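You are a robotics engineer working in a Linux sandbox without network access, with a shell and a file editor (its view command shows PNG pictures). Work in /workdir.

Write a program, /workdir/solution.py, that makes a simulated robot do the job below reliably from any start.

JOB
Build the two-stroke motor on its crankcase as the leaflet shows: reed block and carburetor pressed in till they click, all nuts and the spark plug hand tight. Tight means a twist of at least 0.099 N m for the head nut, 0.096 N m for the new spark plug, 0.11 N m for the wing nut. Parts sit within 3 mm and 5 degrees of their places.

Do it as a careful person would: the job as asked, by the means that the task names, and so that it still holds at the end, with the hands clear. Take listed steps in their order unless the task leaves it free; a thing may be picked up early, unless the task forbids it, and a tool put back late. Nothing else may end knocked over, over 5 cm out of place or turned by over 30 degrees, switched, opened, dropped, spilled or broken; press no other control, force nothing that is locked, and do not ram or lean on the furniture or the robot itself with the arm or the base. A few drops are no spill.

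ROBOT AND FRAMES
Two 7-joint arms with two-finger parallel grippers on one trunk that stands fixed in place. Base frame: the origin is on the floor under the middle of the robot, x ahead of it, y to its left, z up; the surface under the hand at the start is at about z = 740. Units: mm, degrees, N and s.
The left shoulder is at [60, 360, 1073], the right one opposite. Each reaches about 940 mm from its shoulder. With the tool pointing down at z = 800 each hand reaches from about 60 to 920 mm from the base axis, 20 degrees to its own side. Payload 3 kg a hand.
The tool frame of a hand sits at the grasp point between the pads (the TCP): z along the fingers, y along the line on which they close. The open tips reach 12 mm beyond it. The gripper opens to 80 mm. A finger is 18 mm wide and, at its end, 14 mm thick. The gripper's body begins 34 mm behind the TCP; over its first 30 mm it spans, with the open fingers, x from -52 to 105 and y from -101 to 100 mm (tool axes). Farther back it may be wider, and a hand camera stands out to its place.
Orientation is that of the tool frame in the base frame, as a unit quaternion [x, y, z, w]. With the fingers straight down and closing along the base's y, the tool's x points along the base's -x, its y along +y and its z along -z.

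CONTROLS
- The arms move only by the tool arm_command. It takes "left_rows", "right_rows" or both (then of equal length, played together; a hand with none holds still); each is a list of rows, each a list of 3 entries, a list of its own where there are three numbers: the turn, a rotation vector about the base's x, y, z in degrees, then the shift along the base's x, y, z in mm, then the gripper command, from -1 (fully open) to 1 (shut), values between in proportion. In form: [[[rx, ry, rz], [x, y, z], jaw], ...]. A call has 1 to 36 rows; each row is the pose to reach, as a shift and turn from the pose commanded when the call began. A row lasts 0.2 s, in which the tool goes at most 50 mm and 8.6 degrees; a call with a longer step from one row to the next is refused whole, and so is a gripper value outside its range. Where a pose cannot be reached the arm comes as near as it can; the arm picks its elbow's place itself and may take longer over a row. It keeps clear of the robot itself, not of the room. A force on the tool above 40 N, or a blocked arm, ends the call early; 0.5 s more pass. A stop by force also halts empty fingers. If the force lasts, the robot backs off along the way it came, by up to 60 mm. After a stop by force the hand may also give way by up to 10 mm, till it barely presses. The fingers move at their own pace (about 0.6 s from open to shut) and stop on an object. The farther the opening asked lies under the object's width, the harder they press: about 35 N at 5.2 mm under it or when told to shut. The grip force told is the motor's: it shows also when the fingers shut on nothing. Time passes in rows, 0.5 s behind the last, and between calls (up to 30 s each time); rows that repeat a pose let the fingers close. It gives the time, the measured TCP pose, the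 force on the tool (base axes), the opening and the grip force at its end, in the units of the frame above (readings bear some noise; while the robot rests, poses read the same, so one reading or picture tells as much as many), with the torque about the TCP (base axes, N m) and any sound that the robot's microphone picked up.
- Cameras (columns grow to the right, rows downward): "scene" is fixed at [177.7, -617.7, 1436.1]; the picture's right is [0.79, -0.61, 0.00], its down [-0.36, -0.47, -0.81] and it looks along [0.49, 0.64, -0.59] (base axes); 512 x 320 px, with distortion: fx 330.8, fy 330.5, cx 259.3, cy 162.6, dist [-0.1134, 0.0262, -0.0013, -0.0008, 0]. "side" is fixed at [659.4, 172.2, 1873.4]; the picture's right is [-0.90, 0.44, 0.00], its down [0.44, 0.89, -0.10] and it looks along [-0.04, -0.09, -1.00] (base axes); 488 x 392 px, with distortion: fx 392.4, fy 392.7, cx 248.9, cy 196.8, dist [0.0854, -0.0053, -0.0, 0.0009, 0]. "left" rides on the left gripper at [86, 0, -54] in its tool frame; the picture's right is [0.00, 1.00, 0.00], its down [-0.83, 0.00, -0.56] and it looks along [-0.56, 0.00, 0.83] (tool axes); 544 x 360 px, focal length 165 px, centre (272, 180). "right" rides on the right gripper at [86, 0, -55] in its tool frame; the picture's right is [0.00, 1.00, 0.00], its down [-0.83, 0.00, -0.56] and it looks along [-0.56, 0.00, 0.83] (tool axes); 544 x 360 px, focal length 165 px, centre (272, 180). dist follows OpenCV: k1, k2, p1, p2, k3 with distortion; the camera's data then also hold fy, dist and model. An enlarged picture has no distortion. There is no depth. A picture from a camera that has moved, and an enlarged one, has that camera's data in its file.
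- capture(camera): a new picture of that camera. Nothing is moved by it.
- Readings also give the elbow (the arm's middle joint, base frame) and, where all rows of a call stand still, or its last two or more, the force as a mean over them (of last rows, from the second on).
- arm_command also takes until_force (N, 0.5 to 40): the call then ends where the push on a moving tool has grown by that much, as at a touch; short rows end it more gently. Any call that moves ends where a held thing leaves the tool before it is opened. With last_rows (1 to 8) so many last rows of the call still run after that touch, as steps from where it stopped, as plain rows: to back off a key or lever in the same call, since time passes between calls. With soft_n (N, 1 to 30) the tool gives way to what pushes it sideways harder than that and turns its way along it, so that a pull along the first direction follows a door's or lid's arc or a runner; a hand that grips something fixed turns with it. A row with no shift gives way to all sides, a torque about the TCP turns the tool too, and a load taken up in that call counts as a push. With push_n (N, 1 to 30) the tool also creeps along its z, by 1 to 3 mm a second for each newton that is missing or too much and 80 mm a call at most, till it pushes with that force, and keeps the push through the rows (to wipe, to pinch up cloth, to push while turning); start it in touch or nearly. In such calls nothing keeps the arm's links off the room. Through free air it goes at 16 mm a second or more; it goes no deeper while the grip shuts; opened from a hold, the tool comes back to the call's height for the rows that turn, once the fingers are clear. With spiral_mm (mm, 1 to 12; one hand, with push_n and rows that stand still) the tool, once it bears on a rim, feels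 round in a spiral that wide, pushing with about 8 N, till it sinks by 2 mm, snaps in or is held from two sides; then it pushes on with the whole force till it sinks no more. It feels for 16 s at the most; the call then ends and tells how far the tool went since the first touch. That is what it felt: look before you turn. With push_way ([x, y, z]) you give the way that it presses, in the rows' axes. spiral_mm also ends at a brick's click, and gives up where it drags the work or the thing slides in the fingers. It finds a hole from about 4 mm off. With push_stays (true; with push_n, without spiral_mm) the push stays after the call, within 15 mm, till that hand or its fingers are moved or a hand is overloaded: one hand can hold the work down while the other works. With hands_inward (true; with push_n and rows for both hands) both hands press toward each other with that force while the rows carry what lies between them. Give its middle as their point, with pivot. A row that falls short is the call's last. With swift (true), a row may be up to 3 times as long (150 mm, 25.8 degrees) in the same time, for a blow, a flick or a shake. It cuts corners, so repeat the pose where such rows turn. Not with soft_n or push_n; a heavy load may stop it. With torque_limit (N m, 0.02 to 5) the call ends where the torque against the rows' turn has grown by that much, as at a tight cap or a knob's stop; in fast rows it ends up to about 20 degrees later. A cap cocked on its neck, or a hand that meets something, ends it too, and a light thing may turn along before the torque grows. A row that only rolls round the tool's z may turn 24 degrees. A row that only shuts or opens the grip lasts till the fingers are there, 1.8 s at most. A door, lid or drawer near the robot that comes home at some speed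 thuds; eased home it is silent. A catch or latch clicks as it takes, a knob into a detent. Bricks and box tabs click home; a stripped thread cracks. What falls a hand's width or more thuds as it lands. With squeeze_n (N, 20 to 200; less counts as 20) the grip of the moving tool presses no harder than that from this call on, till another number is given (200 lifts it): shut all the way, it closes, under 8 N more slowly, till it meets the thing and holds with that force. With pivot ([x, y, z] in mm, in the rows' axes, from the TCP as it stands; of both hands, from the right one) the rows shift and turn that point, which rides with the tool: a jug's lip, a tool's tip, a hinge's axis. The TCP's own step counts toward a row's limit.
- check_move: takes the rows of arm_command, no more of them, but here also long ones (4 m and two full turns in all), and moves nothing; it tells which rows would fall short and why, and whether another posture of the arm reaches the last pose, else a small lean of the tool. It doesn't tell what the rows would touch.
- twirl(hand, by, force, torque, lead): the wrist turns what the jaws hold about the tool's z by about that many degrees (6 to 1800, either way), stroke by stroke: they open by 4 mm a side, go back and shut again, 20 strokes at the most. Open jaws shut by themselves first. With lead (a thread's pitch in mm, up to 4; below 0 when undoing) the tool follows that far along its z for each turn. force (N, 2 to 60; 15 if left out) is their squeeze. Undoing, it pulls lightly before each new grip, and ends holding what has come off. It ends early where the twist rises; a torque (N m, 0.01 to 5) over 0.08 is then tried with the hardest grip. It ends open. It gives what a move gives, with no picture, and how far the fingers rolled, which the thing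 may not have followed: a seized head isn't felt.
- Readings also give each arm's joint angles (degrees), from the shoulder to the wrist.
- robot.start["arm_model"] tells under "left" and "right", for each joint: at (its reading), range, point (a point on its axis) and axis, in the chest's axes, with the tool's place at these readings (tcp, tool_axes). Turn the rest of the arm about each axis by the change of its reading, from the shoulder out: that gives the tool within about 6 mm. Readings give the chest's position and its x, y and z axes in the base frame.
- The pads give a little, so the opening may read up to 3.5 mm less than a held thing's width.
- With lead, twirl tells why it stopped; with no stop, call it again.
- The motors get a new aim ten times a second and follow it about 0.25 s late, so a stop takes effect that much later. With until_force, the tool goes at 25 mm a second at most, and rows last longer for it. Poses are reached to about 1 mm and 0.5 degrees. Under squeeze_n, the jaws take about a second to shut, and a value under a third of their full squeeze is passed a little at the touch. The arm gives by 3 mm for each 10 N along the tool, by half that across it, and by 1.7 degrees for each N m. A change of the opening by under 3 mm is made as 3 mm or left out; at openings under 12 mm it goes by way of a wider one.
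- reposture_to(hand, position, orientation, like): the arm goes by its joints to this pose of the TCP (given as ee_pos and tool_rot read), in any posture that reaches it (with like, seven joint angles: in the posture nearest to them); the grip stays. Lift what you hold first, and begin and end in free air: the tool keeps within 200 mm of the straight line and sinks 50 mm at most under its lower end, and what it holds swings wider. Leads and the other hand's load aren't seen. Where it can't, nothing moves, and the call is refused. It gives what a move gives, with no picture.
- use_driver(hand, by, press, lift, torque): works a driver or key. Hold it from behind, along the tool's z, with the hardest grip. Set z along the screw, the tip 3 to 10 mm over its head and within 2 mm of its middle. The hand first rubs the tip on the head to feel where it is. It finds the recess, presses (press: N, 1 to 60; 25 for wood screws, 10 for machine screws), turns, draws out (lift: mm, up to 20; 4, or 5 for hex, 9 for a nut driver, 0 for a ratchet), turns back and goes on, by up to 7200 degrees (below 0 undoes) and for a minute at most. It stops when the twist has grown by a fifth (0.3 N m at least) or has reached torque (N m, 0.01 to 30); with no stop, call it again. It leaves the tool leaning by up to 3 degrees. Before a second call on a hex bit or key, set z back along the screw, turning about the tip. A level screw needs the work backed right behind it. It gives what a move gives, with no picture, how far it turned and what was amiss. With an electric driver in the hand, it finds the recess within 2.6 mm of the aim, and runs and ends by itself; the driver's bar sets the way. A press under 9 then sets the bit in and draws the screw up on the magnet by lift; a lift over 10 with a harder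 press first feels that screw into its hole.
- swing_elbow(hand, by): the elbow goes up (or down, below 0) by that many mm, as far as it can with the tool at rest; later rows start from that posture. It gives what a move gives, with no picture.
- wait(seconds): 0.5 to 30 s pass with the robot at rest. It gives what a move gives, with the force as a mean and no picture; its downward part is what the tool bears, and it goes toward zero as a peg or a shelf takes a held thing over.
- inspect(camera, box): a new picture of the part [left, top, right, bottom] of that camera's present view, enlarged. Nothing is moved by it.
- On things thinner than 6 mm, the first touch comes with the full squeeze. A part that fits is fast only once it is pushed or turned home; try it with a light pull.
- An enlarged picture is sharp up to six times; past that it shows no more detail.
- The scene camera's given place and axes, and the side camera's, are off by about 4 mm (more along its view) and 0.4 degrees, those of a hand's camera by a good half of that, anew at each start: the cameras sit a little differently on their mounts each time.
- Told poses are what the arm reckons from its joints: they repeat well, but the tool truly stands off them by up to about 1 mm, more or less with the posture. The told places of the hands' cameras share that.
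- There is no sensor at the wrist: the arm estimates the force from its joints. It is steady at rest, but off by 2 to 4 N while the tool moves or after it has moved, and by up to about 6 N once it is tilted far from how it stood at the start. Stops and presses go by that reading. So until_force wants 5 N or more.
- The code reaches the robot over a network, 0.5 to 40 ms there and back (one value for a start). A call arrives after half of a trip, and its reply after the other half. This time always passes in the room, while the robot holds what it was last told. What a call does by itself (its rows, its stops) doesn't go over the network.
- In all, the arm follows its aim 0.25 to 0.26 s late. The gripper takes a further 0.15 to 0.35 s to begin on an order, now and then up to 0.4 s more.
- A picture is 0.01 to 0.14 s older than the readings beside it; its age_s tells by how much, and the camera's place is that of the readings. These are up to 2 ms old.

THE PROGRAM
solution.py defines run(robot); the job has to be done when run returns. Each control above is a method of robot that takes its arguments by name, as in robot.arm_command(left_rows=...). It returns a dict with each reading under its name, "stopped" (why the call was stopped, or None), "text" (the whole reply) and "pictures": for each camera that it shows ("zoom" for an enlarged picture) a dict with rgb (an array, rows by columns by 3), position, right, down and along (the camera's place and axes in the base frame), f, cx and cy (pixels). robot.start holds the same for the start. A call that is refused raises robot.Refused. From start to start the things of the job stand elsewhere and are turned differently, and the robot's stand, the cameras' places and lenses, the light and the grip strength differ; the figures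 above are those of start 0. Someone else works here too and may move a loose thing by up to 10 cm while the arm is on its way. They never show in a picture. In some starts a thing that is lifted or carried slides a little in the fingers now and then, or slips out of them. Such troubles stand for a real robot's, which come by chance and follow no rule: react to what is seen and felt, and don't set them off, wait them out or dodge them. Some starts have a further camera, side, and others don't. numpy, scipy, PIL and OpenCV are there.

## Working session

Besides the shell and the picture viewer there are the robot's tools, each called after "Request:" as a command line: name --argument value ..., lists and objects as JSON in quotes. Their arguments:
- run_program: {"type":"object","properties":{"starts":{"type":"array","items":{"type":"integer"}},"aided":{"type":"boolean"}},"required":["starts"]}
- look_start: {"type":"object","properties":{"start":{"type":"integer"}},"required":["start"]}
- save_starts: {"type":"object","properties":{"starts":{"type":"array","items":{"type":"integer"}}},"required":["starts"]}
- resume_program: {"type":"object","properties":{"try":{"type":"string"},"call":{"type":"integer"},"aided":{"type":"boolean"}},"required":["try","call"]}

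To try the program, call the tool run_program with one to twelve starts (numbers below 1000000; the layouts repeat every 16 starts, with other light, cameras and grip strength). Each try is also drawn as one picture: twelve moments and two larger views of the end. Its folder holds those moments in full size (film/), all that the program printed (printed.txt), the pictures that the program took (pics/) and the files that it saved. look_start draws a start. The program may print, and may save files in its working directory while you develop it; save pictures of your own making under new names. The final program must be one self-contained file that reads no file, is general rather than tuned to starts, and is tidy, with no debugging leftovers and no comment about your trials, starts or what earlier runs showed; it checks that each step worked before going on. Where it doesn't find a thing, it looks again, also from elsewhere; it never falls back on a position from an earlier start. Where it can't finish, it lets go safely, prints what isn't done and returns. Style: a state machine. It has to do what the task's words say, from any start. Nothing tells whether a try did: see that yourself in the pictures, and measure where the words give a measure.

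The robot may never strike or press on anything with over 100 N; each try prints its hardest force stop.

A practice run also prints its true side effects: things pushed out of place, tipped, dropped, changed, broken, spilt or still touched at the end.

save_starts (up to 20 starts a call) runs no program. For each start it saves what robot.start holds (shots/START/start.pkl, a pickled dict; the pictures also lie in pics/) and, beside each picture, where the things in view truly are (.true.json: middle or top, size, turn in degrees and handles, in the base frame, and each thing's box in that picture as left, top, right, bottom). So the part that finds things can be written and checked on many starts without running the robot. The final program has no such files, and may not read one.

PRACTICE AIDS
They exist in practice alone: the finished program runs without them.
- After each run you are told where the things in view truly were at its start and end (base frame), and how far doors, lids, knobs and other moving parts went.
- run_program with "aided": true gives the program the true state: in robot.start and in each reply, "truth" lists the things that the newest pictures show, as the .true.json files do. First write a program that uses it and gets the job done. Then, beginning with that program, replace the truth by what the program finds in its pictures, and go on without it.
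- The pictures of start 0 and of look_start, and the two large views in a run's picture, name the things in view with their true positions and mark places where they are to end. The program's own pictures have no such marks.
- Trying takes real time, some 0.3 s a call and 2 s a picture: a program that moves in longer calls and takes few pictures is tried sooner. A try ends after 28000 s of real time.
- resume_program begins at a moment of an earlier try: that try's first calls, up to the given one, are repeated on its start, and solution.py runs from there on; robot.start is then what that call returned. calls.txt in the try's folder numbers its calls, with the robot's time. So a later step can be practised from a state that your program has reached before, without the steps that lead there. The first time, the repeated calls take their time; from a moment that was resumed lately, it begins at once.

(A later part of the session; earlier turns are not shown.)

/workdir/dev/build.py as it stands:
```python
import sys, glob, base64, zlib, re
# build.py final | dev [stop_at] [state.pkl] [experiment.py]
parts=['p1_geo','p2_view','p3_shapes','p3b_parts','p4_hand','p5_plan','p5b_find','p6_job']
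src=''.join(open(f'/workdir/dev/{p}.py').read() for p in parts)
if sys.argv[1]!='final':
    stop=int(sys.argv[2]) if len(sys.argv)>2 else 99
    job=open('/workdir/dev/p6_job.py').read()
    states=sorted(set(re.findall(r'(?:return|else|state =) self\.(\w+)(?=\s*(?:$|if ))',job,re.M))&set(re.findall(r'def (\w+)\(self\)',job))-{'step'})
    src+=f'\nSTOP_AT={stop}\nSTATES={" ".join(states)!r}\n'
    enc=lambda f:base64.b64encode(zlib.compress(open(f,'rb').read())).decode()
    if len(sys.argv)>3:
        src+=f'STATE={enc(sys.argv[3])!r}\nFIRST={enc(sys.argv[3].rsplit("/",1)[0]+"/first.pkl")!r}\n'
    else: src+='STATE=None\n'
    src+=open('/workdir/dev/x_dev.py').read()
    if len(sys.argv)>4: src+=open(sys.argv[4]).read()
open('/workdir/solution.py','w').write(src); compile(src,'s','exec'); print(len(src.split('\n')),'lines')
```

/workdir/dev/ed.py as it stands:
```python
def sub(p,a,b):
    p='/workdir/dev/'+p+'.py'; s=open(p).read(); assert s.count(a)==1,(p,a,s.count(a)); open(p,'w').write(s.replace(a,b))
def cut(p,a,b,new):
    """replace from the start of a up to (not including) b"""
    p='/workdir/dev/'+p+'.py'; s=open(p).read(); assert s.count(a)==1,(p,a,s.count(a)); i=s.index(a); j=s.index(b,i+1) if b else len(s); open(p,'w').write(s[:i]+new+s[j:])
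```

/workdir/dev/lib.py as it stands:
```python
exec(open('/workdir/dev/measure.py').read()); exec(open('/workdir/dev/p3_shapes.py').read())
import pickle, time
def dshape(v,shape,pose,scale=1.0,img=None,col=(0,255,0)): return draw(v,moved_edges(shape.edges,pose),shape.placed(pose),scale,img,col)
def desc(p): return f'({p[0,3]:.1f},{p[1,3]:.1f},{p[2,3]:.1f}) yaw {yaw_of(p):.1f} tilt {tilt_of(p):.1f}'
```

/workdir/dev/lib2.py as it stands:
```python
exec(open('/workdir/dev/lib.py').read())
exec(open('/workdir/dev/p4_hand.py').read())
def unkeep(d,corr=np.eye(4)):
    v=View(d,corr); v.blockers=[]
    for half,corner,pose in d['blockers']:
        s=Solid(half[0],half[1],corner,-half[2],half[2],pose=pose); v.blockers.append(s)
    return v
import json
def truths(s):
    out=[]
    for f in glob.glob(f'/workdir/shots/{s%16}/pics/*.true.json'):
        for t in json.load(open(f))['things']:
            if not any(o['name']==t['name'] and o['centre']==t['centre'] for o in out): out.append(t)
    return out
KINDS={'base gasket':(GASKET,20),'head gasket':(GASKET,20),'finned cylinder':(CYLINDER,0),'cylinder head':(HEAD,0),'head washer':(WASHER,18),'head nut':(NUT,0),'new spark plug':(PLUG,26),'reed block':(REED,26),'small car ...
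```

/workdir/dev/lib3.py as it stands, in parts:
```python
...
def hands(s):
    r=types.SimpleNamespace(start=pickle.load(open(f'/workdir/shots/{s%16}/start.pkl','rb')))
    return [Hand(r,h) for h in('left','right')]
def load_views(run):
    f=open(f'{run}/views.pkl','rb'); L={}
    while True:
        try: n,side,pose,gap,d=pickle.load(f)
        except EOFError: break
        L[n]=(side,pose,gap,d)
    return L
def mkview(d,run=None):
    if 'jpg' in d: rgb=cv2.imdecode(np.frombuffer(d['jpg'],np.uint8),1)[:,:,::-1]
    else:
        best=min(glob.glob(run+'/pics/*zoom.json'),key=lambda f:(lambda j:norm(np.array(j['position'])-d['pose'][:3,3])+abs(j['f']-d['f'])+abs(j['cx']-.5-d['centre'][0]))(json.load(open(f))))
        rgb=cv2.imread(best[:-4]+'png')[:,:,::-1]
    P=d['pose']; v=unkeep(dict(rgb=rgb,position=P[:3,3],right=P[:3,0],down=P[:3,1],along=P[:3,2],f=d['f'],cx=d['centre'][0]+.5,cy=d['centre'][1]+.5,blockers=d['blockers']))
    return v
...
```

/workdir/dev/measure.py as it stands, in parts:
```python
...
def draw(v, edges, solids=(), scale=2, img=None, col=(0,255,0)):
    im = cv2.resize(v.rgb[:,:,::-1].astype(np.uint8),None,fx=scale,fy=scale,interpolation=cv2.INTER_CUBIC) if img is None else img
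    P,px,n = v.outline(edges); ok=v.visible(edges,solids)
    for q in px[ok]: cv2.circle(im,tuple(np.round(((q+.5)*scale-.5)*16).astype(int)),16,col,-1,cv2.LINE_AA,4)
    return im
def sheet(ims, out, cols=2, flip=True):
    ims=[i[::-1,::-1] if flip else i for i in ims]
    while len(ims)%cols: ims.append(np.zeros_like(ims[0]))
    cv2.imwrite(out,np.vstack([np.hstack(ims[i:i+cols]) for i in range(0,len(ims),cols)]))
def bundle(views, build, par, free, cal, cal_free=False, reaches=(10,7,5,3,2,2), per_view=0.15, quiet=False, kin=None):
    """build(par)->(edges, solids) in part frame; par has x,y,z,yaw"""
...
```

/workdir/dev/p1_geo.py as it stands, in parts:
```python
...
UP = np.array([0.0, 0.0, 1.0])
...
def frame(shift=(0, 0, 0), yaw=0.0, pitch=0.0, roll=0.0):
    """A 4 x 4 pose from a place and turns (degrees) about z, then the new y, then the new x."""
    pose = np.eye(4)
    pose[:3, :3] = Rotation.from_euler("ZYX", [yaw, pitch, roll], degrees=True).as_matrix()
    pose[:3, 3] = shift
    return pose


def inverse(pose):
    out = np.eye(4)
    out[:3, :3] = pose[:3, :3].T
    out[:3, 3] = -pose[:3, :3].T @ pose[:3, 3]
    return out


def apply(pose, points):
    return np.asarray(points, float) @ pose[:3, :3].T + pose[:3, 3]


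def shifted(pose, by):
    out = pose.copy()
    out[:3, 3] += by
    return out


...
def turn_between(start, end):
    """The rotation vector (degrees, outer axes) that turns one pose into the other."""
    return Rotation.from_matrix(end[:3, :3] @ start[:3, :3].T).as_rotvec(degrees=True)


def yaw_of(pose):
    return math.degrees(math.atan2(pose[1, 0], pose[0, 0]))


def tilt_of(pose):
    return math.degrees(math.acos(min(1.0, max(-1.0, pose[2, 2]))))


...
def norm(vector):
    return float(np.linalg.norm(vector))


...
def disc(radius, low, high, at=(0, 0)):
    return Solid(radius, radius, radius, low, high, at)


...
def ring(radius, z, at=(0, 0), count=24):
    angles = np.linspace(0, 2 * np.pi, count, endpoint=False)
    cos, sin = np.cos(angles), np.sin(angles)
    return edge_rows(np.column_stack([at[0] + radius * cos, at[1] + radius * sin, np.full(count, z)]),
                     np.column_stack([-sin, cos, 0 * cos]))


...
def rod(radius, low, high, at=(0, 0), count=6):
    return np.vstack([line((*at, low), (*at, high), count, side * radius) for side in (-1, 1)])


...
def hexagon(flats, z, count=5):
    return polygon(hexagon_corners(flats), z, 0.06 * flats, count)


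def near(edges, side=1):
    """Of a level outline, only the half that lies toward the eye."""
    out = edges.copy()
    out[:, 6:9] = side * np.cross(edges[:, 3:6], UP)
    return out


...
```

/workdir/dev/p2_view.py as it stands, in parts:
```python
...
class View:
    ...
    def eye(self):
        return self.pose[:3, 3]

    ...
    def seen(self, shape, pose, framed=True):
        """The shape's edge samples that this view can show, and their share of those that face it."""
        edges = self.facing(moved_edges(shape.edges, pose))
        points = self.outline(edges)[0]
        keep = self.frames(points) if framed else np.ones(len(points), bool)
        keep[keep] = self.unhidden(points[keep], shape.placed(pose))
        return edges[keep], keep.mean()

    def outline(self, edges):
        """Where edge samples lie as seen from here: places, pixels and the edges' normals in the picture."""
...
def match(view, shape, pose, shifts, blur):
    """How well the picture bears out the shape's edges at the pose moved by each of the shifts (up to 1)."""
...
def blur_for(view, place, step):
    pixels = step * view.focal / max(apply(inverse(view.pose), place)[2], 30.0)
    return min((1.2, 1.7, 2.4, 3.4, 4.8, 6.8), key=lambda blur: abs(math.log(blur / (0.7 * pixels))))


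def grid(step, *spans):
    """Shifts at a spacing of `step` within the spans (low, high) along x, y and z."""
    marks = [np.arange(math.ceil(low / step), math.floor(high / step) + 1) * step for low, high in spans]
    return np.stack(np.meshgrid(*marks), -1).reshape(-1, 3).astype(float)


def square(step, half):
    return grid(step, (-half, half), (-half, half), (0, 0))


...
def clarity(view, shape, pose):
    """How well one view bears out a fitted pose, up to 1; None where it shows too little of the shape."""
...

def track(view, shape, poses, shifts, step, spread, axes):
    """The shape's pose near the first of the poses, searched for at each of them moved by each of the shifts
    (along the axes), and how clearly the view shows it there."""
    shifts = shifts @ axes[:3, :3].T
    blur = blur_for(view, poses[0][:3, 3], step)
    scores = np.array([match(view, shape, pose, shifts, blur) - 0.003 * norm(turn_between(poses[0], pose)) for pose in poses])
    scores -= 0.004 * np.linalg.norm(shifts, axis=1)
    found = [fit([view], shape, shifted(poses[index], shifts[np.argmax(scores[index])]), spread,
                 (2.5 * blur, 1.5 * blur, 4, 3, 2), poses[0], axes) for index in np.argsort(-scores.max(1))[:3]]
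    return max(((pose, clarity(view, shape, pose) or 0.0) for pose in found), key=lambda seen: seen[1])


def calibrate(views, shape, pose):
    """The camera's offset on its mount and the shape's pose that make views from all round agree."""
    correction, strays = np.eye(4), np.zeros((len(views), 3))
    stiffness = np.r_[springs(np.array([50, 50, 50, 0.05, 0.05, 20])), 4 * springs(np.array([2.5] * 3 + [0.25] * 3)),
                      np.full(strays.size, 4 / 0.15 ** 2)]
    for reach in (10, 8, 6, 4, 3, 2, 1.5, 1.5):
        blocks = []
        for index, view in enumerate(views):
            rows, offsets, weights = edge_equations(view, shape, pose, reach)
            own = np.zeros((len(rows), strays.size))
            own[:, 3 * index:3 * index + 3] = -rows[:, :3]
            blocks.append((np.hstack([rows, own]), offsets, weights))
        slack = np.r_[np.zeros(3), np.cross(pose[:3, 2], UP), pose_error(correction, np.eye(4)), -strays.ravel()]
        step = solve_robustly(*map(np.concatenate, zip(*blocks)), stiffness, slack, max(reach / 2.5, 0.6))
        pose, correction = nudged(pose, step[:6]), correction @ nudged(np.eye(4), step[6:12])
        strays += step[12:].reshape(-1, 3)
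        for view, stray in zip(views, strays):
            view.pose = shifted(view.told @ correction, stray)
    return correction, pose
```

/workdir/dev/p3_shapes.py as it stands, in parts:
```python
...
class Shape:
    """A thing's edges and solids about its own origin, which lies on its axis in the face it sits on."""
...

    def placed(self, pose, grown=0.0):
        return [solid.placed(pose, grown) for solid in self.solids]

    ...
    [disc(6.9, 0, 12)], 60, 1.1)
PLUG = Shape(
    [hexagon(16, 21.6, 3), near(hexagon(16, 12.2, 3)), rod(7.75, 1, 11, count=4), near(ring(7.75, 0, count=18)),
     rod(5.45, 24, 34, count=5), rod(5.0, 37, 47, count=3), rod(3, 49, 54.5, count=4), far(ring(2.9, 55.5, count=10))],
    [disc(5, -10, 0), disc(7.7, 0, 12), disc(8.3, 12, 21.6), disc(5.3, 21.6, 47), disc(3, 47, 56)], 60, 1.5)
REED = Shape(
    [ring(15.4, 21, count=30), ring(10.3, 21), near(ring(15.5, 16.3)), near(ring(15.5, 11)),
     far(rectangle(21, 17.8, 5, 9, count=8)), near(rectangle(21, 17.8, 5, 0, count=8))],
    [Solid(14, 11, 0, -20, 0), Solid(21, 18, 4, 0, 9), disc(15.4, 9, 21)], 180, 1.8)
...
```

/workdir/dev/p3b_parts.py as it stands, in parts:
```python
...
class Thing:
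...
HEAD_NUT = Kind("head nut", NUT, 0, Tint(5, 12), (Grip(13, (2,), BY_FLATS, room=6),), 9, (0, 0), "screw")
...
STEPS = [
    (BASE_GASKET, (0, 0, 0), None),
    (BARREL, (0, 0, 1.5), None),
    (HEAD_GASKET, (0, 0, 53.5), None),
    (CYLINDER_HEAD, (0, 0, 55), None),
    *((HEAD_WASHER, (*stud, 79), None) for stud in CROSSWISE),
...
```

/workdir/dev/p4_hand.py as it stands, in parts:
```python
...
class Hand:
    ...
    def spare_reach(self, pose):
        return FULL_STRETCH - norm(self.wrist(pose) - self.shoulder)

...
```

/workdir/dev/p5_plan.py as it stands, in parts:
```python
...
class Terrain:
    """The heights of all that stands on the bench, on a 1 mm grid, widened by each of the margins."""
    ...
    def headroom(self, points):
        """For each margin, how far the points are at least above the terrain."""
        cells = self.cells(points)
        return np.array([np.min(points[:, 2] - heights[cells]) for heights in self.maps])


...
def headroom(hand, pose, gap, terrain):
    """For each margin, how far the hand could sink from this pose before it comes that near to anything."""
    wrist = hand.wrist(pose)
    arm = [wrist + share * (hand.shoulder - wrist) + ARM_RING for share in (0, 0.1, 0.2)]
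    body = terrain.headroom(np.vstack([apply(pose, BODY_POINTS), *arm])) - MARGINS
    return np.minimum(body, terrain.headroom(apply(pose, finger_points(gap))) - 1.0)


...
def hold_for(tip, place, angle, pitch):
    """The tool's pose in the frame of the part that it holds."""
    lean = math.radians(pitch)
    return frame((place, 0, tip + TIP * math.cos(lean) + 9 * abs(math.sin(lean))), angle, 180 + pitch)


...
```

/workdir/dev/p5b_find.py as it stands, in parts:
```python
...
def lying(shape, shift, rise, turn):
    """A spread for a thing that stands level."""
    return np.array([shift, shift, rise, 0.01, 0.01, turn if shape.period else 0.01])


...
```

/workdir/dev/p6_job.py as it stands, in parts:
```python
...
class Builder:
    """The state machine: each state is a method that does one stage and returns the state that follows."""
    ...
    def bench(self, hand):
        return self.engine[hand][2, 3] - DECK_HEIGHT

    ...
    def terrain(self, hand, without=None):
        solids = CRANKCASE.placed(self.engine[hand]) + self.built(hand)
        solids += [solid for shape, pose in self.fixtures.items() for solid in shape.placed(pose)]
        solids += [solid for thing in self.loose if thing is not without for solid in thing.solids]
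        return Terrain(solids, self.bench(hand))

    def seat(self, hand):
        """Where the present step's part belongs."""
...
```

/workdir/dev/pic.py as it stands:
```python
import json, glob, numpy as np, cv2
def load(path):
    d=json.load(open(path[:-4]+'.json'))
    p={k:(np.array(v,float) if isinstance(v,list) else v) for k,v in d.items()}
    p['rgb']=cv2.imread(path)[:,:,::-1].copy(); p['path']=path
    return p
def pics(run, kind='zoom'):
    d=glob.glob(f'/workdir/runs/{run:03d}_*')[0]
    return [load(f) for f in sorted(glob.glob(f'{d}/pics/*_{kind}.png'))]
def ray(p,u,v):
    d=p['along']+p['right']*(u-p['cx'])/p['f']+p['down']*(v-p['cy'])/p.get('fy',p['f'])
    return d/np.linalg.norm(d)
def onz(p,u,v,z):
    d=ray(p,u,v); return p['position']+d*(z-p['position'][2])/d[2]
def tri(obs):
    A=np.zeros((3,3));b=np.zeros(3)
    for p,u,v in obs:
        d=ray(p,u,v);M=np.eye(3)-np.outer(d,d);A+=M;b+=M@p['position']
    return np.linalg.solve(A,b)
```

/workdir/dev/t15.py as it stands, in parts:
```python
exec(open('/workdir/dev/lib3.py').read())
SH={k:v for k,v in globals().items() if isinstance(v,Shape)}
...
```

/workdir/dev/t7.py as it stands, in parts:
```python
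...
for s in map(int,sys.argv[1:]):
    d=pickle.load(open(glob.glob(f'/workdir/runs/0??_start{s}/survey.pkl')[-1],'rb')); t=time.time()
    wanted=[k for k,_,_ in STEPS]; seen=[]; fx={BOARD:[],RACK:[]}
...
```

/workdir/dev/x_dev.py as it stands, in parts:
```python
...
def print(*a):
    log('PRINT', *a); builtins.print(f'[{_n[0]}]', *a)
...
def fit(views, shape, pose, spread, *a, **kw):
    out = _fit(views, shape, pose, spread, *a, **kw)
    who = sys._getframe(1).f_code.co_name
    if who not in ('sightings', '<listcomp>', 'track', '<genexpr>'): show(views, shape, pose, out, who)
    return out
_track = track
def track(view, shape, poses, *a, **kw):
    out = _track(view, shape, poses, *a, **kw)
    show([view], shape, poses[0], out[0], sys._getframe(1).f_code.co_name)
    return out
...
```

```bash
cd /workdir; ls runs/015_start0/f09* runs/015_start0/f* 2>/dev/null | tail -20; cat dev/mont.py
```

```text
runs/015_start0/f098_358_regist.jpg
runs/015_start0/f098_358_regist.jpg
runs/015_start0/f099_359_regrip.jpg
runs/015_start0/f099_359_regrip.jpg
runs/015_start0/film.png
runs/015_start0/first.pkl

runs/015_start0/film:
00_0s.png
01_29s.png
02_54s.png
03_139s.png
04_175s.png
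05_219s.png
06_257s.png
07_320s.png
08_496s.png
09_715s.png
10_939s.png
11_1181s.png
import sys, cv2, numpy as np, glob
# usage: mont.py out cols rot(0/1) scale files...
out, cols, rot, sc = sys.argv[1], int(sys.argv[2]), int(sys.argv[3]), float(sys.argv[4])
ims=[]
for f in sys.argv[5:]:
    im=cv2.imread(f)
    if rot: im=im[::-1,::-1].copy()
    im=cv2.resize(im,(int(544*sc),int(360*sc)),interpolation=cv2.INTER_CUBIC if sc>1 else cv2.INTER_AREA)
    cv2.putText(im,f.split('/')[-1][:-4],(3,12),0,0.4,(0,255,255),1)
    ims.append(im)
while len(ims)%cols: ims.append(np.zeros_like(ims[0]))
cv2.imwrite(out,np.vstack([np.hstack(ims[i:i+cols]) for i in range(0,len(ims),cols)]))
```

```bash
cd /workdir; ls runs/015_start0/ | wc -l; ls runs/015_start0/pics | wc -l; ls runs/015_start0/pics | tail -12; cat > dev/sv.py <<'EOF'
# sv.py run out cols scale n1 n2 ... : montage of the stored views
exec(open('/workdir/dev/lib3.py').read())
run='/workdir/runs/'+sys.argv[1]; L=load_views(run); cols=int(sys.argv[3]); sc=float(sys.argv[4]); ims=[]
for a in sys.argv[5:]:
    ns=[n for n in L if int(a.split('-')[0])<=n<=int(a.split('-')[-1])]
    for n in ns:
        im=cv2.imdecode(np.frombuffer(L[n][3]['jpg'],np.uint8),1)
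        im=cv2.resize(im,(int(544*sc),int(360*sc)),interpolation=cv2.INTER_AREA)[::-1,::-1].copy()
        cv2.putText(im,str(n),(3,14),0,0.5,(0,255,255),1); ims.append(im)
while len(ims)%cols: ims.append(np.zeros_like(ims[0]))
cv2.imwrite(sys.argv[2],np.vstack([np.hstack(ims[i:i+cols]) for i in range(0,len(ims),cols)]))
EOF
python dev/sv.py 015_start0 /tmp/a.png 3 0.8 338-359
```

```text
122
254
386_zoom.json
386_zoom.png
388_zoom.json
388_zoom.png
389_zoom.json
389_zoom.png
392_zoom.json
392_zoom.png
400_zoom.json
400_zoom.png
401_zoom.json
401_zoom.png
```

View /tmp/a.png

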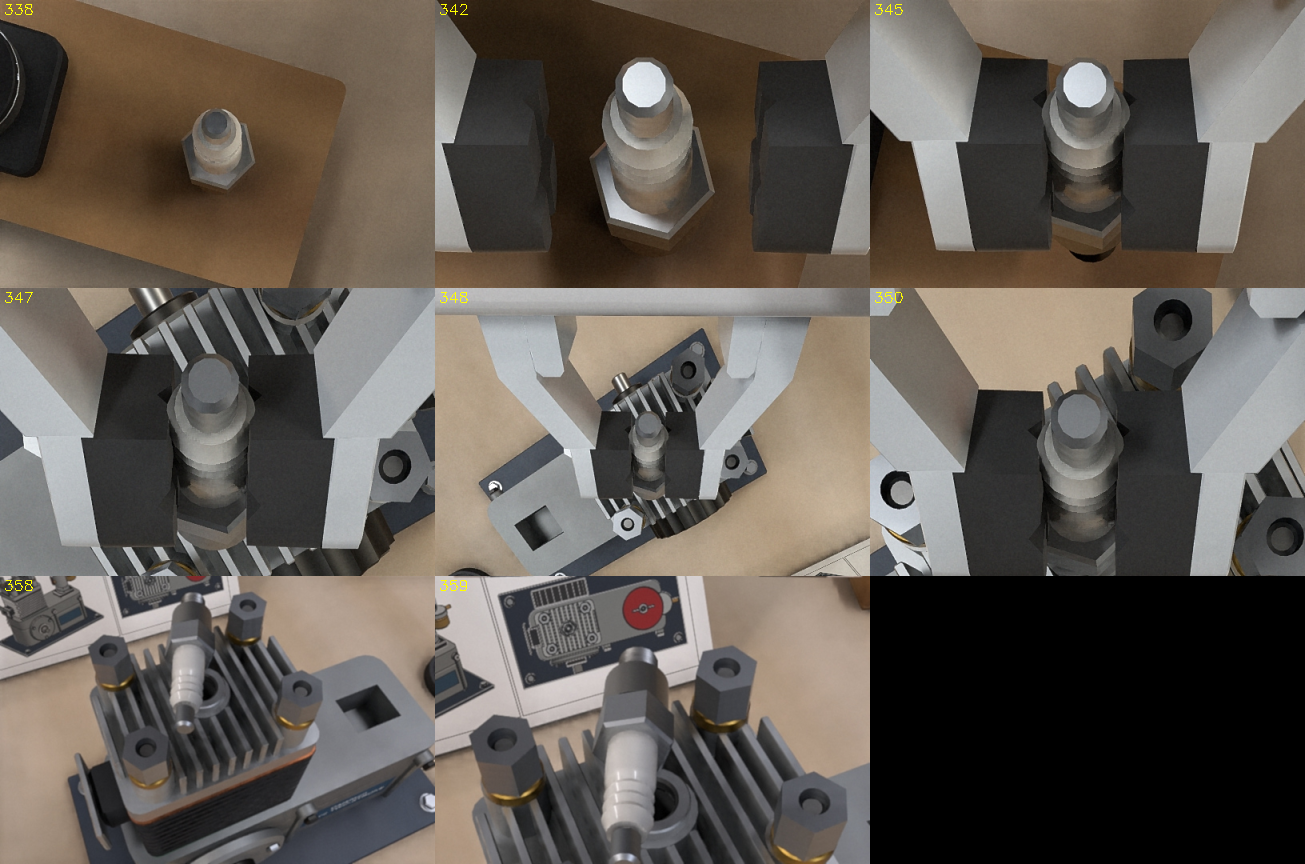

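```bash
cd /workdir; cat dev/lib2.py | head -60; cat dev/t15.py
```

```text
exec(open('/workdir/dev/lib.py').read())
exec(open('/workdir/dev/p4_hand.py').read())
def unkeep(d,corr=np.eye(4)):
    v=View(d,corr); v.blockers=[]
    for half,corner,pose in d['blockers']:
        s=Solid(half[0],half[1],corner,-half[2],half[2],pose=pose); v.blockers.append(s)
    return v
import json
def truths(s):
    out=[]
    for f in glob.glob(f'/workdir/shots/{s%16}/pics/*.true.json'):
        for t in json.load(open(f))['things']:
            if not any(o['name']==t['name'] and o['centre']==t['centre'] for o in out): out.append(t)
    return out
KINDS={'base gasket':(GASKET,20),'head gasket':(GASKET,20),'finned cylinder':(CYLINDER,0),'cylinder head':(HEAD,0),'head washer':(WASHER,18),'head nut':(NUT,0),'new spark plug':(PLUG,26),'reed block':(REED,26),'small carburetor':(CARBURETOR,26),'filter dish':(DISH,0),'pleated filter':(FILTER,0),'filter cover':(COVER,0),'wing nut':(WING_NUT,0)}
exec(open('/workdir/dev/lib3.py').read())
SH={k:v for k,v in globals().items() if isinstance(v,Shape)}
for run in sys.argv[2:]:
    L=load_views(run); print(run); last=None; row=[]
    for n,who,sh,p in fits(run):
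        if sh not in sys.argv[1].split(',') or who not in('grip','study_hold'): continue
        side,tool,gap,d=L[n]; v=mkview(d); S=SH[sh]
        f=fit([v],S,p,np.array([3,3,3,.3,.3,1 if S.period else .01]) if who=='grip' else np.array([3,3,3,2,2,1 if S.period else .01]),(4,3,2,2))
        if who=='grip':
            if row: print(*row)
            row=[sh[:4],(inverse(tool)@p)[[0,2],3].round(1),'|']
        h=(inverse(tool)@f); row.append(f'({h[0,3]:.2f} {h[2,3]:.2f})')
    print(*row)
```

```bash
cd /workdir; cat >> dev/lib3.py <<'EOF'
def overlay(v,S,p,sc=1.0,col=(0,255,0),flip=True):
    im=np.ascontiguousarray(v.rgb[:,:,::-1].astype(np.uint8)); im=cv2.resize(im,None,fx=sc,fy=sc,interpolation=cv2.INTER_CUBIC)
    e,_=v.seen(S,p)
    for q in v.outline(e)[1]: cv2.circle(im,tuple(np.round(((q+.5)*sc-.5)*16).astype(int)),18,col,-1,cv2.LINE_AA,4)
    return im[::-1,::-1].copy() if flip else im
def tile(ims,cols,out='/tmp/a.png'):
    h=max(i.shape[0] for i in ims); w=max(i.shape[1] for i in ims)
    ims=[cv2.copyMakeBorder(i,0,h-i.shape[0],0,w-i.shape[1],0) for i in ims]
    while len(ims)%cols: ims.append(np.zeros_like(ims[0]))
    cv2.imwrite(out,np.vstack([np.hstack(ims[i:i+cols]) for i in range(0,len(ims),cols)]))
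def desc(p): return f'({p[0,3]:.2f},{p[1,3]:.2f},{p[2,3]:.2f}) y{yaw_of(p):.1f} t{tilt_of(p):.1f}'
np.set_printoptions(precision=2,suppress=True,linewidth=200)
EOF
cat > /tmp/t.py <<'EOF'
exec(open('/workdir/dev/lib3.py').read())
run='/workdir/runs/015_start0'; L=load_views(run)
P=frame((928.74,-163.60,764.69),-16.6); held=inverse(L[342][1])@P; held[1,3]=0
ims=[]
for n in (342,345,347,350):
    v=mkview(L[n][3]); p=P if n==342 else L[n][1]@held
    print(n,v.seen(PLUG,p)[1],len(v.seen(PLUG,p)[0]),clarity(v,PLUG,p))
    ims.append(overlay(v,PLUG,p,1.3)[:, 130:580])
tile(ims,4)
EOF
python /tmp/t.py
```

```text
342 0.6956521739130435 48 0.638067279990486
345 0.391304347826087 27 None
347 0.391304347826087 27 None
350 0.3188405797101449 22 None
```

View /tmp/a.png

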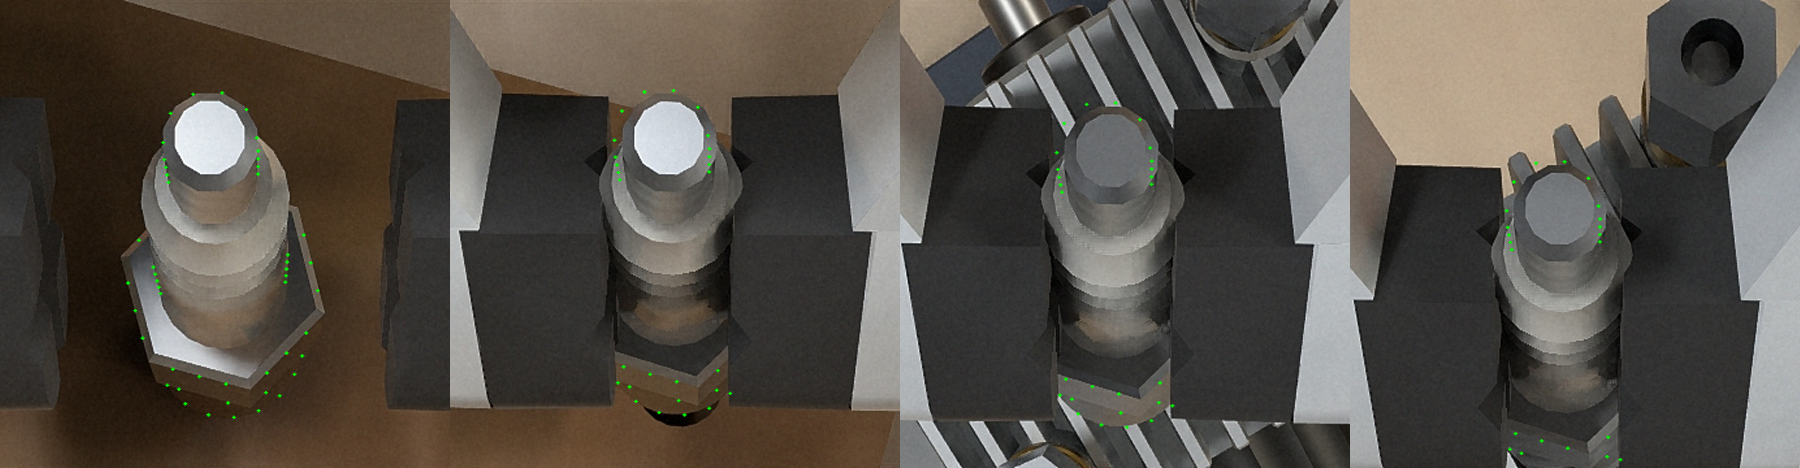

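```bash
cd /workdir; cat dev/lib.py | cut -c1-220; cat dev/measure.py | head -60
```

```text
exec(open('/workdir/dev/measure.py').read()); exec(open('/workdir/dev/p3_shapes.py').read())
import pickle, time
def dshape(v,shape,pose,scale=1.0,img=None,col=(0,255,0)): return draw(v,moved_edges(shape.edges,pose),shape.placed(pose),scale,img,col)
def desc(p): return f'({p[0,3]:.1f},{p[1,3]:.1f},{p[2,3]:.1f}) yaw {yaw_of(p):.1f} tilt {tilt_of(p):.1f}'
# dev tool: fit shape parameters, poses and the camera correction over many views
import sys; sys.path.insert(0,'/workdir/dev')
exec(open('/workdir/dev/p1_geo.py').read()); exec(open('/workdir/dev/p2_view.py').read())
from pic import *
from scipy.optimize import least_squares
np.set_printoptions(precision=2,suppress=True,linewidth=180)
def _vis(v,E,S=()):
    f=np.sum(E[:,6:9]*(v.eye-E[:,:3]),axis=1)>=0; P=v.outline(E)[0]
    return f&v.frames(P)&v.unhidden(P,S)
View.visible=_vis
def corr(d): return nudged(np.eye(4), np.r_[d[:3], np.radians(d[3:6])])
def draw(v, edges, solids=(), scale=2, img=None, col=(0,255,0)):
    im = cv2.resize(v.rgb[:,:,::-1].astype(np.uint8),None,fx=scale,fy=scale,interpolation=cv2.INTER_CUBIC) if img is None else img
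    P,px,n = v.outline(edges); ok=v.visible(edges,solids)
    for q in px[ok]: cv2.circle(im,tuple(np.round(((q+.5)*scale-.5)*16).astype(int)),16,col,-1,cv2.LINE_AA,4)
    return im
def sheet(ims, out, cols=2, flip=True):
    ims=[i[::-1,::-1] if flip else i for i in ims]
    while len(ims)%cols: ims.append(np.zeros_like(ims[0]))
    cv2.imwrite(out,np.vstack([np.hstack(ims[i:i+cols]) for i in range(0,len(ims),cols)]))
def bundle(views, build, par, free, cal, cal_free=False, reaches=(10,7,5,3,2,2), per_view=0.15, quiet=False, kin=None):
    """build(par)->(edges, solids) in part frame; par has x,y,z,yaw"""
    par=dict(par); cal=np.array(cal,float); off=np.zeros((len(views),3))
    def unpack(x):
        p=dict(par); p.update(zip(free,x[:len(free)])); k=len(free)
        c=x[k:k+6] if cal_free else cal
        return p,c,x[k+6:].reshape(-1,3)
    def world(p):
        e,s=build(p); T=frame((p['x'],p['y'],p['z']),p['yaw'],p.get('pitch',0),p.get('roll',0)); return moved_edges(e,T),[q.placed(T) for q in s]
    def setv(c,o):
        K=corr(c)
        for v,d in zip(views,o): v.pose=shifted(v.told@K,d)
    x=np.r_[[par[k] for k in free],cal,off.ravel()]
    for reach in reaches:
        p,c,o=unpack(x); setv(c,o); E,S=world(p); obs=[]
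        for v in views:
            P,px,n=v.outline(E); ok=np.flatnonzero(v.visible(E,S))
            d,w=v.nearest_edges(px[ok],n[ok],reach); obs.append((ok,px[ok]+d[:,None]*n[ok],n[ok],np.sqrt(w)))
        def res(x, split=False):
            p,c,o=unpack(x); setv(c,o); E,_=world(p); r=[]
            for v,(ok,q,n,w) in zip(views,obs):
                e=((v.outline(E[ok])[1]-q)*n).sum(1)
                s=max(reach/3,.6)
                r.append(e if split else w*np.sign(e)*s*np.sqrt(np.log1p((e/s)**2))/1.0)
            if split: return r
            return np.concatenate(r+[o.ravel()/per_view*2, x[len(free):len(free)+6]/np.array([3,3,3,.3,.3,.3])*2, (x[:len(free)]-[par[k] for k in free])*0.01])
        x=least_squares(res,x,max_nfev=8,x_scale='jac').x
    r=res(x,True); p,c,o=unpack(x)
    if not quiet:
        print({k:round(float(p[k]),2) for k in free}); print(' cal',c,' med res',np.array([np.median(np.abs(e)) for e in r]), 'offs',np.linalg.norm(o,axis=1))
    E,S=world(p)
    return p,c,E,S
```

```bash
cd /workdir; cat > /tmp/t.py <<'EOF'
exec(open('/workdir/dev/lib3.py').read())
run='/workdir/runs/015_start0'; L=load_views(run)
V=[mkview(L[n][3]) for n in (338,342)]
def build(p):
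    e=[hexagon(p['hf'],p['hz'],4),hexagon(p['tf'],p['tz'],4),near(hexagon(16,p['lz'],4)),near(ring(p['br'],0,count=18)),
       ring(p['r1'],p['z1'],count=16),ring(p['r2'],p['z2'],count=16),near(ring(p['r3'],p['z3'],count=20)),near(ring(p['r4'],p['z4'],count=20)),near(ring(p['r5'],p['tz'],count=20)),near(ring(p['r6'],p['z3'],count=16))]
    return np.vstack(e),[disc(7.7,0,12),disc(7.3,12,21.6),disc(4.9,21.6,46),disc(2.6,47,55)]
par=dict(x=928.74,y=-163.6,z=765.02,yaw=-16.6,hf=16,hz=21.3,tf=14.8,tz=22,lz=12.6,br=7.75,r1=2.2,z1=56,r2=2.95,z2=55.2,r3=4.2,z3=48,r4=5.2,z4=45.5,r5=5.45,r6=2.95)
p,c,E,S=bundle(V,build,par,['x','y','yaw','hz','tf','tz','lz','br','r1','z1','r2','z2','r3','z3','r4','z4','r5','r6'],np.zeros(6),reaches=(5,4,3,2,2))
sheet([draw(v,E,S,2)[:,200:900] if i else draw(v,E,S,4)[500:1220,750:1450] for i,v in enumerate(V)],'/tmp/a.png')
EOF
python /tmp/t.py
```

```text
{'x': 928.91, 'y': -163.73, 'yaw': -16.36, 'hz': 22.49, 'tf': 14.55, 'tz': 23.27, 'lz': 13.29, 'br': 7.69, 'r1': 2.16, 'z1': 56.04, 'r2': 2.95, 'z2': 55.26, 'r3': 3.99, 'z3': 48.14, 'r4': 5.25, 'z4': 44.96, 'r5': 5.54, 'r6': 2.82}
 cal [0. 0. 0. 0. 0. 0.]  med res [0.21 0.13] offs [0.14 0.14]
```

View /tmp/a.png

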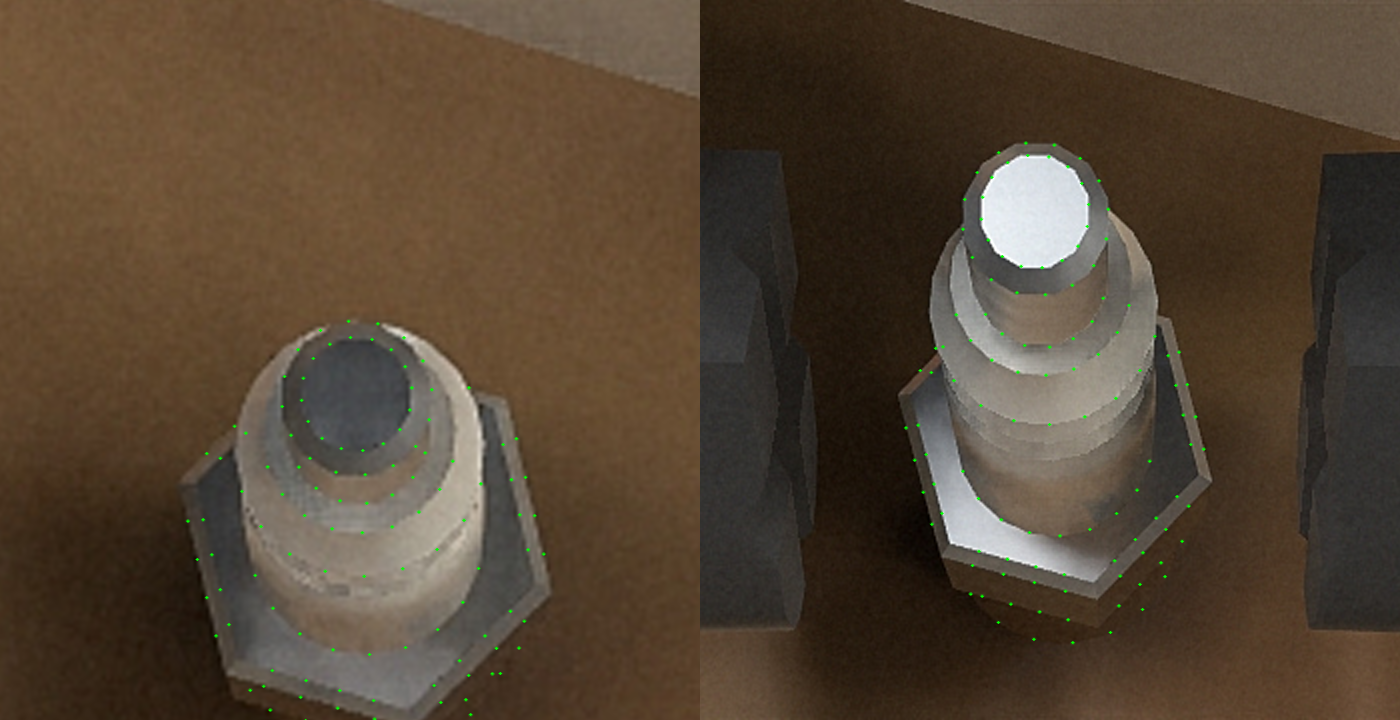

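```bash
cd /workdir; cat > /tmp/e.py <<'EOF'
exec(open('/workdir/dev/ed.py').read())
cut('p3_shapes','PLUG = Shape(','REED = Shape(','''PLUG = Shape(
    [hexagon(16, 22.3, 4), near(hexagon(14.5, 23.1, 3)), near(hexagon(16, 13, 3)), rod(7.75, 1, 11, count=4),
     near(ring(7.7, 0, count=18)), near(ring(5.5, 23.1, count=14)), rod(5.45, 24, 34, count=4), rod(5.1, 37, 45, count=3),
     near(ring(5.25, 45, count=14)), near(ring(4, 48.1, count=12)), rod(2.9, 49, 54.5, count=3), ring(2.95, 55.2, count=14),
     ring(2.16, 56, count=12)],
    [disc(5, -10, 0), disc(7.7, 0, 13), disc(8.1, 13, 22.3), disc(5.2, 22.3, 45), disc(2.8, 45, 55.2)], 60, 1.5)
''')
sub('p3_shapes','''    def placed(self, pose, grown=0.0):
        return [solid''','''    def as_shown(self, view, pose):
        """This shape, taken to show no more of itself than it does at this pose."""
        return Shape([self.edges], self.solids, self.period, self.step, max(0.05, view.seen(self, pose)[1]))

    def placed(self, pose, grown=0.0):
        return [solid''')
cut('p2_view','def track(view','def calibrate(','''def track(view, shape, poses, shifts, step, spread, axes):
    """The shape's pose near the first of the poses, searched for at each of them moved by each of the shifts
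    (along the axes), and how clearly the view shows it there."""
    shape, shifts = shape.as_shown(view, poses[0]), shifts @ axes[:3, :3].T
    blur = blur_for(view, poses[0][:3, 3], step)
    scores = np.array([match(view, shape, pose, shifts, blur) - 0.003 * norm(turn_between(poses[0], pose)) for pose in poses])
    scores -= 0.004 * np.linalg.norm(shifts, axis=1)
    starts = [shifted(poses[index], shifts[np.argmax(scores[index])]) for index in np.argsort(-scores.max(1))[:3]]
    found = [fit([view], shape, pose, spread, (2.5 * blur, 1.5 * blur, 4, 3, 2), poses[0], axes) for pose in starts + poses[:1]]
    return max(((pose, clarity(view, shape, pose) or 0.0) for pose in found),
               key=lambda seen: seen[1] - 0.006 * norm((seen[0] - poses[0])[:3, 3]))


''')
EOF
python /tmp/e.py
cat > /tmp/t.py <<'EOF'
exec(open('/workdir/dev/lib3.py').read())
run='/workdir/runs/015_start0'; L=load_views(run)
P=frame((928.74,-163.60,764.69),-16.6)
P,c=track(mkview(L[342][3]),PLUG,[P],square(.6,3),.6,lying(PLUG,3,2,3),np.eye(4)); print(desc(P),c)
held=inverse(L[342][1])@P; held[1,3]=0; shape=PLUG
for n in (345,347,350):
    view=mkview(L[n][3]); view.tool=L[n][1]
    step, small = 0.5 * shape.step, shape.radius < 10
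    turn = min(6.0, math.degrees(2.5 * step / shape.radius))
    poses = [view.tool @ frame(pitch=turn * pitch, roll=turn * roll) @ held for pitch in (0, -1, 1, -2, 2, -3, 3) for roll in (0, -1, 1)]
    shifts = grid(step, (0, 0) if small else (-4, 4), (-2.5, 2.5), (-3, 12))
    spread = np.array([0.1 if small else 1.0, 1, 3, 2, 2, 1.5 if shape.period else 0.01])
    pose, clear = track(view, shape, poses, shifts, step, spread, view.tool)
    h=inverse(view.tool)@pose; print(n,(h-held)[:3,3],turn_between(held,h),clear, 'tip',apply(h,(0,0,-10))-apply(held,(0,0,-10)))
EOF
python /tmp/t.py
cat > /tmp/t2.py <<'EOF'
exec(open('/workdir/dev/lib3.py').read())
exec(open('/workdir/dev/p6_job.py').read())
KN={k.name:k for k,_,_ in STEPS}; SH={k:v for k,v in globals().items() if isinstance(v,Shape)}
def builder(run,n):
    d=pickle.load(open(f'/workdir/runs/{run}/state_{n}.pkl','rb')); first=pickle.load(open(f'/workdir/runs/{run}/first.pkl','rb'))
    for s in ('left', 'right'): first['pictures'][s]['rgb'] = np.zeros((360, 544, 3), np.uint8)
    b=Builder(types.SimpleNamespace(start=first))
    for h,e in zip(b.hands,d['engine']): b.engine[h]=e
    b.fixtures={SH[k]:p for k,p in d['fixtures'].items()}; b.loose=[Thing(KN[k],p) for k,p in d['loose']]; b.fitted=[Thing(KN[k],p) for k,p in d['fitted']]
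    return b
for run,n in (('015_start5',231),('015_start9',220)):
    b=builder(run,n); print([desc(b.engine[h]) for h in b.hands])
    for t in b.loose:
        if t.kind is HEAD_NUT:
            T=b.terrain(b.hands[0],t); print(desc(t.pose))
            for h in b.hands:
                p=t.pose@hold_for(2,0,30,0); print('  ',h.side,round(h.spare_reach(p)),headroom(h,p,25,T))
    for h in b.hands:
        p=shifted(b.seat(h),9*UP)@hold_for(2,0,30,0); print('  seat',h.side,round(h.spare_reach(p)),headroom(h,p,25,T))
EOF
python /tmp/t2.py
```

```text
(928.91,-163.57,765.12) y-16.3 t0.0 0.638013272888672
345 [-0.04  0.14 -0.24] [-1.5  -0.41  0.75] 0.6655407614058358 tip [-0.09  0.26 -0.29]
347 [-0.05  0.21 -0.3 ] [-1.32 -0.48  0.47] 0.5505257777101903 tip [-0.11  0.33 -0.35]
350 [-0.04  0.14 -0.29] [-1.43 -0.46  0.72] 0.6083367598584457 tip [-0.11  0.25 -0.34]
['(734.64,-120.42,820.49) y-90.4 t0.1', '(735.56,-119.28,819.20) y-90.1 t0.1']
(613.14,-500.38,739.37) y-7.4 t0.0
   left -223 [-0.13 -0.13 -0.13 -0.13]
   right 224 [-0.13 -0.13 -0.13 -0.13]
(644.50,-367.37,739.34) y-11.1 t0.0
   left -134 [-0.15 -0.15 -0.15 -0.15]
   right 210 [-0.15 -0.15 -0.15 -0.15]
(684.13,-312.64,739.32) y-32.5 t0.0
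   left -118 [-35.04 -37.04 -40.05 -45.06]
   right 170 [-35.04 -37.04 -40.05 -45.06]
(757.68,-373.65,739.32) y19.0 t0.0
   left -212 [-0.18 -0.18 -0.18 -0.18]
   right 99 [-0.18 -0.18 -0.18 -0.18]
  seat left -56 [13.99 13.99 10.29  0.98]
  seat right 77 [12.71  9.04  9.03 -0.29]
['(735.72,80.17,819.87) y-90.1 t0.1', '(735.15,79.48,818.75) y-90.1 t0.0']
(573.95,-88.17,738.77) y-22.5 t0.0
   left 114 [-0.1 -0.1 -0.1 -0.1]
   right 213 [-0.1 -0.1 -0.1 -0.1]
(613.37,-68.51,738.77) y-20.8 t0.0
   left 97 [-0.1 -0.1 -0.1 -0.1]
   right 170 [-0.1 -0.1 -0.1 -0.1]
(583.86,-207.02,738.81) y-11.2 t0.0
   left 26 [-0.06 -0.06 -0.06 -0.06]
   right 248 [-0.06 -0.06 -0.06 -0.06]
(632.72,-186.05,738.78) y-6.7 t0.0
   left 7 [-0.09 -0.09 -0.09 -0.09]
   right 196 [-0.09 -0.09 -0.09 -0.09]
  seat left 44 [14.   14.   10.29  0.99]
  seat right -4 [12.83 12.83  9.14 -0.16]
```

```bash
cd /workdir; cat > /tmp/e.py <<'EOF'
exec(open('/workdir/dev/ed.py').read())
sub('p6_job','return Terrain(solids, self.bench(hand))','return Terrain(solids, min(map(self.bench, self.hands)) - 0.5)')
EOF
python /tmp/e.py; python dev/build.py dev 99 runs/015_start0/state_336.pkl; sed -n '334,338p' runs/015_start0/calls.txt | cut -c1-150
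```

```text
1525 lines
334 1120.9 s arm_command
335 1122.1 s arm_command
336 1122.1 s inspect
337 1128.2 s arm_command
338 1128.2 s inspect
```

Request:
resume_program --try "015_start0" --call 336 --aided true

```text
start 0: the program ran to its end; ended at 1503 s after 164 calls; force stops 0; side effects: none; picture: runs/016_start0/film.png
truly, at the start (base frame, mm): base gasket middle [676.0, 365.0, 761.0], turned -98.0 degrees; finned cylinder middle [785.0, 240.0, 766.0], turned -101.0 degrees; head gasket middle [659.0, 246.0, 761.0], turned -98.0 degrees; cylinder head middle [776.0, 393.0, 754.0], turned -99.0 degrees; head washer middle [607.0, 390.0, 760.0], turned -98.0 degrees; head washer middle [599.0, 340.0, 760.0], turned -98.0 degrees; head washer middle [592.0, 291.0, 760.0], turned -98.0 degrees; head washer middle [585.0, 241.0, 760.0], turned -98.0 degrees; filter dish middle [754.0, -153.0, 745.0], turned -104.0 degrees; pleated filter middle [804.0, -238.0, 754.0], turned -108.0 degrees; filter cover middle [721.0, -350.0, 745.0], turned -101.0 degrees; head nut middle [603.0, -137.0, 746.0], turned -53.0 degrees; head nut middle [674.0, -187.0, 746.0], turned -42.0 degrees; head nut middle [648.0, -97.0, 746.0], turned -31.0 degrees; head nut middle [614.0, -288.0, 746.0], turned -33.0 degrees; new spark plug middle [929.0, -164.0, 789.0], turned -106.0 degrees
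truly, at the end (base frame, mm): base gasket middle [735.0, 80.0, 821.0], turned -90.0 degrees; finned cylinder middle [735.0, 88.0, 848.0], turned -90.0 degrees; head gasket middle [735.0, 80.0, 874.0], turned -90.0 degrees; cylinder head middle [735.0, 80.0, 889.0], turned -90.0 degrees; head washer middle [755.0, 107.0, 901.0], turned 6.0 degrees; head washer middle [715.0, 53.0, 901.0], turned 22.0 degrees; filter dish middle [754.0, -153.0, 745.0], turned -104.0 degrees; pleated filter middle [804.0, -238.0, 754.0], turned -108.0 degrees; filter cover middle [721.0, -350.0, 745.0], turned -101.0 degrees; head nut middle [755.0, 53.0, 909.0], turned -38.0 degrees; head nut middle [755.0, 107.0, 909.0], turned -2.0 degrees; head nut middle [715.0, 107.0, 909.0], turned 33.0 degrees; head nut middle [715.0, 53.0, 909.0], turned -90.0 degrees; new spark plug middle [735.0, 80.0, 926.0], turned -135.0 degrees; reed block middle [909.0, -228.0, 766.0], turned -108.0 degrees; small carburetor middle [885.0, -311.0, 804.0], turned -106.0 degrees
[377] reed block: the grip missed it
[388] reed block: not found
[414] reed block: the grip missed it
[438] reed block: not where it was
[463] reed block: the grip missed it
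[474] reed block: not found
[500] reed block: the grip missed it
[500] Not done: the grip missed it
```

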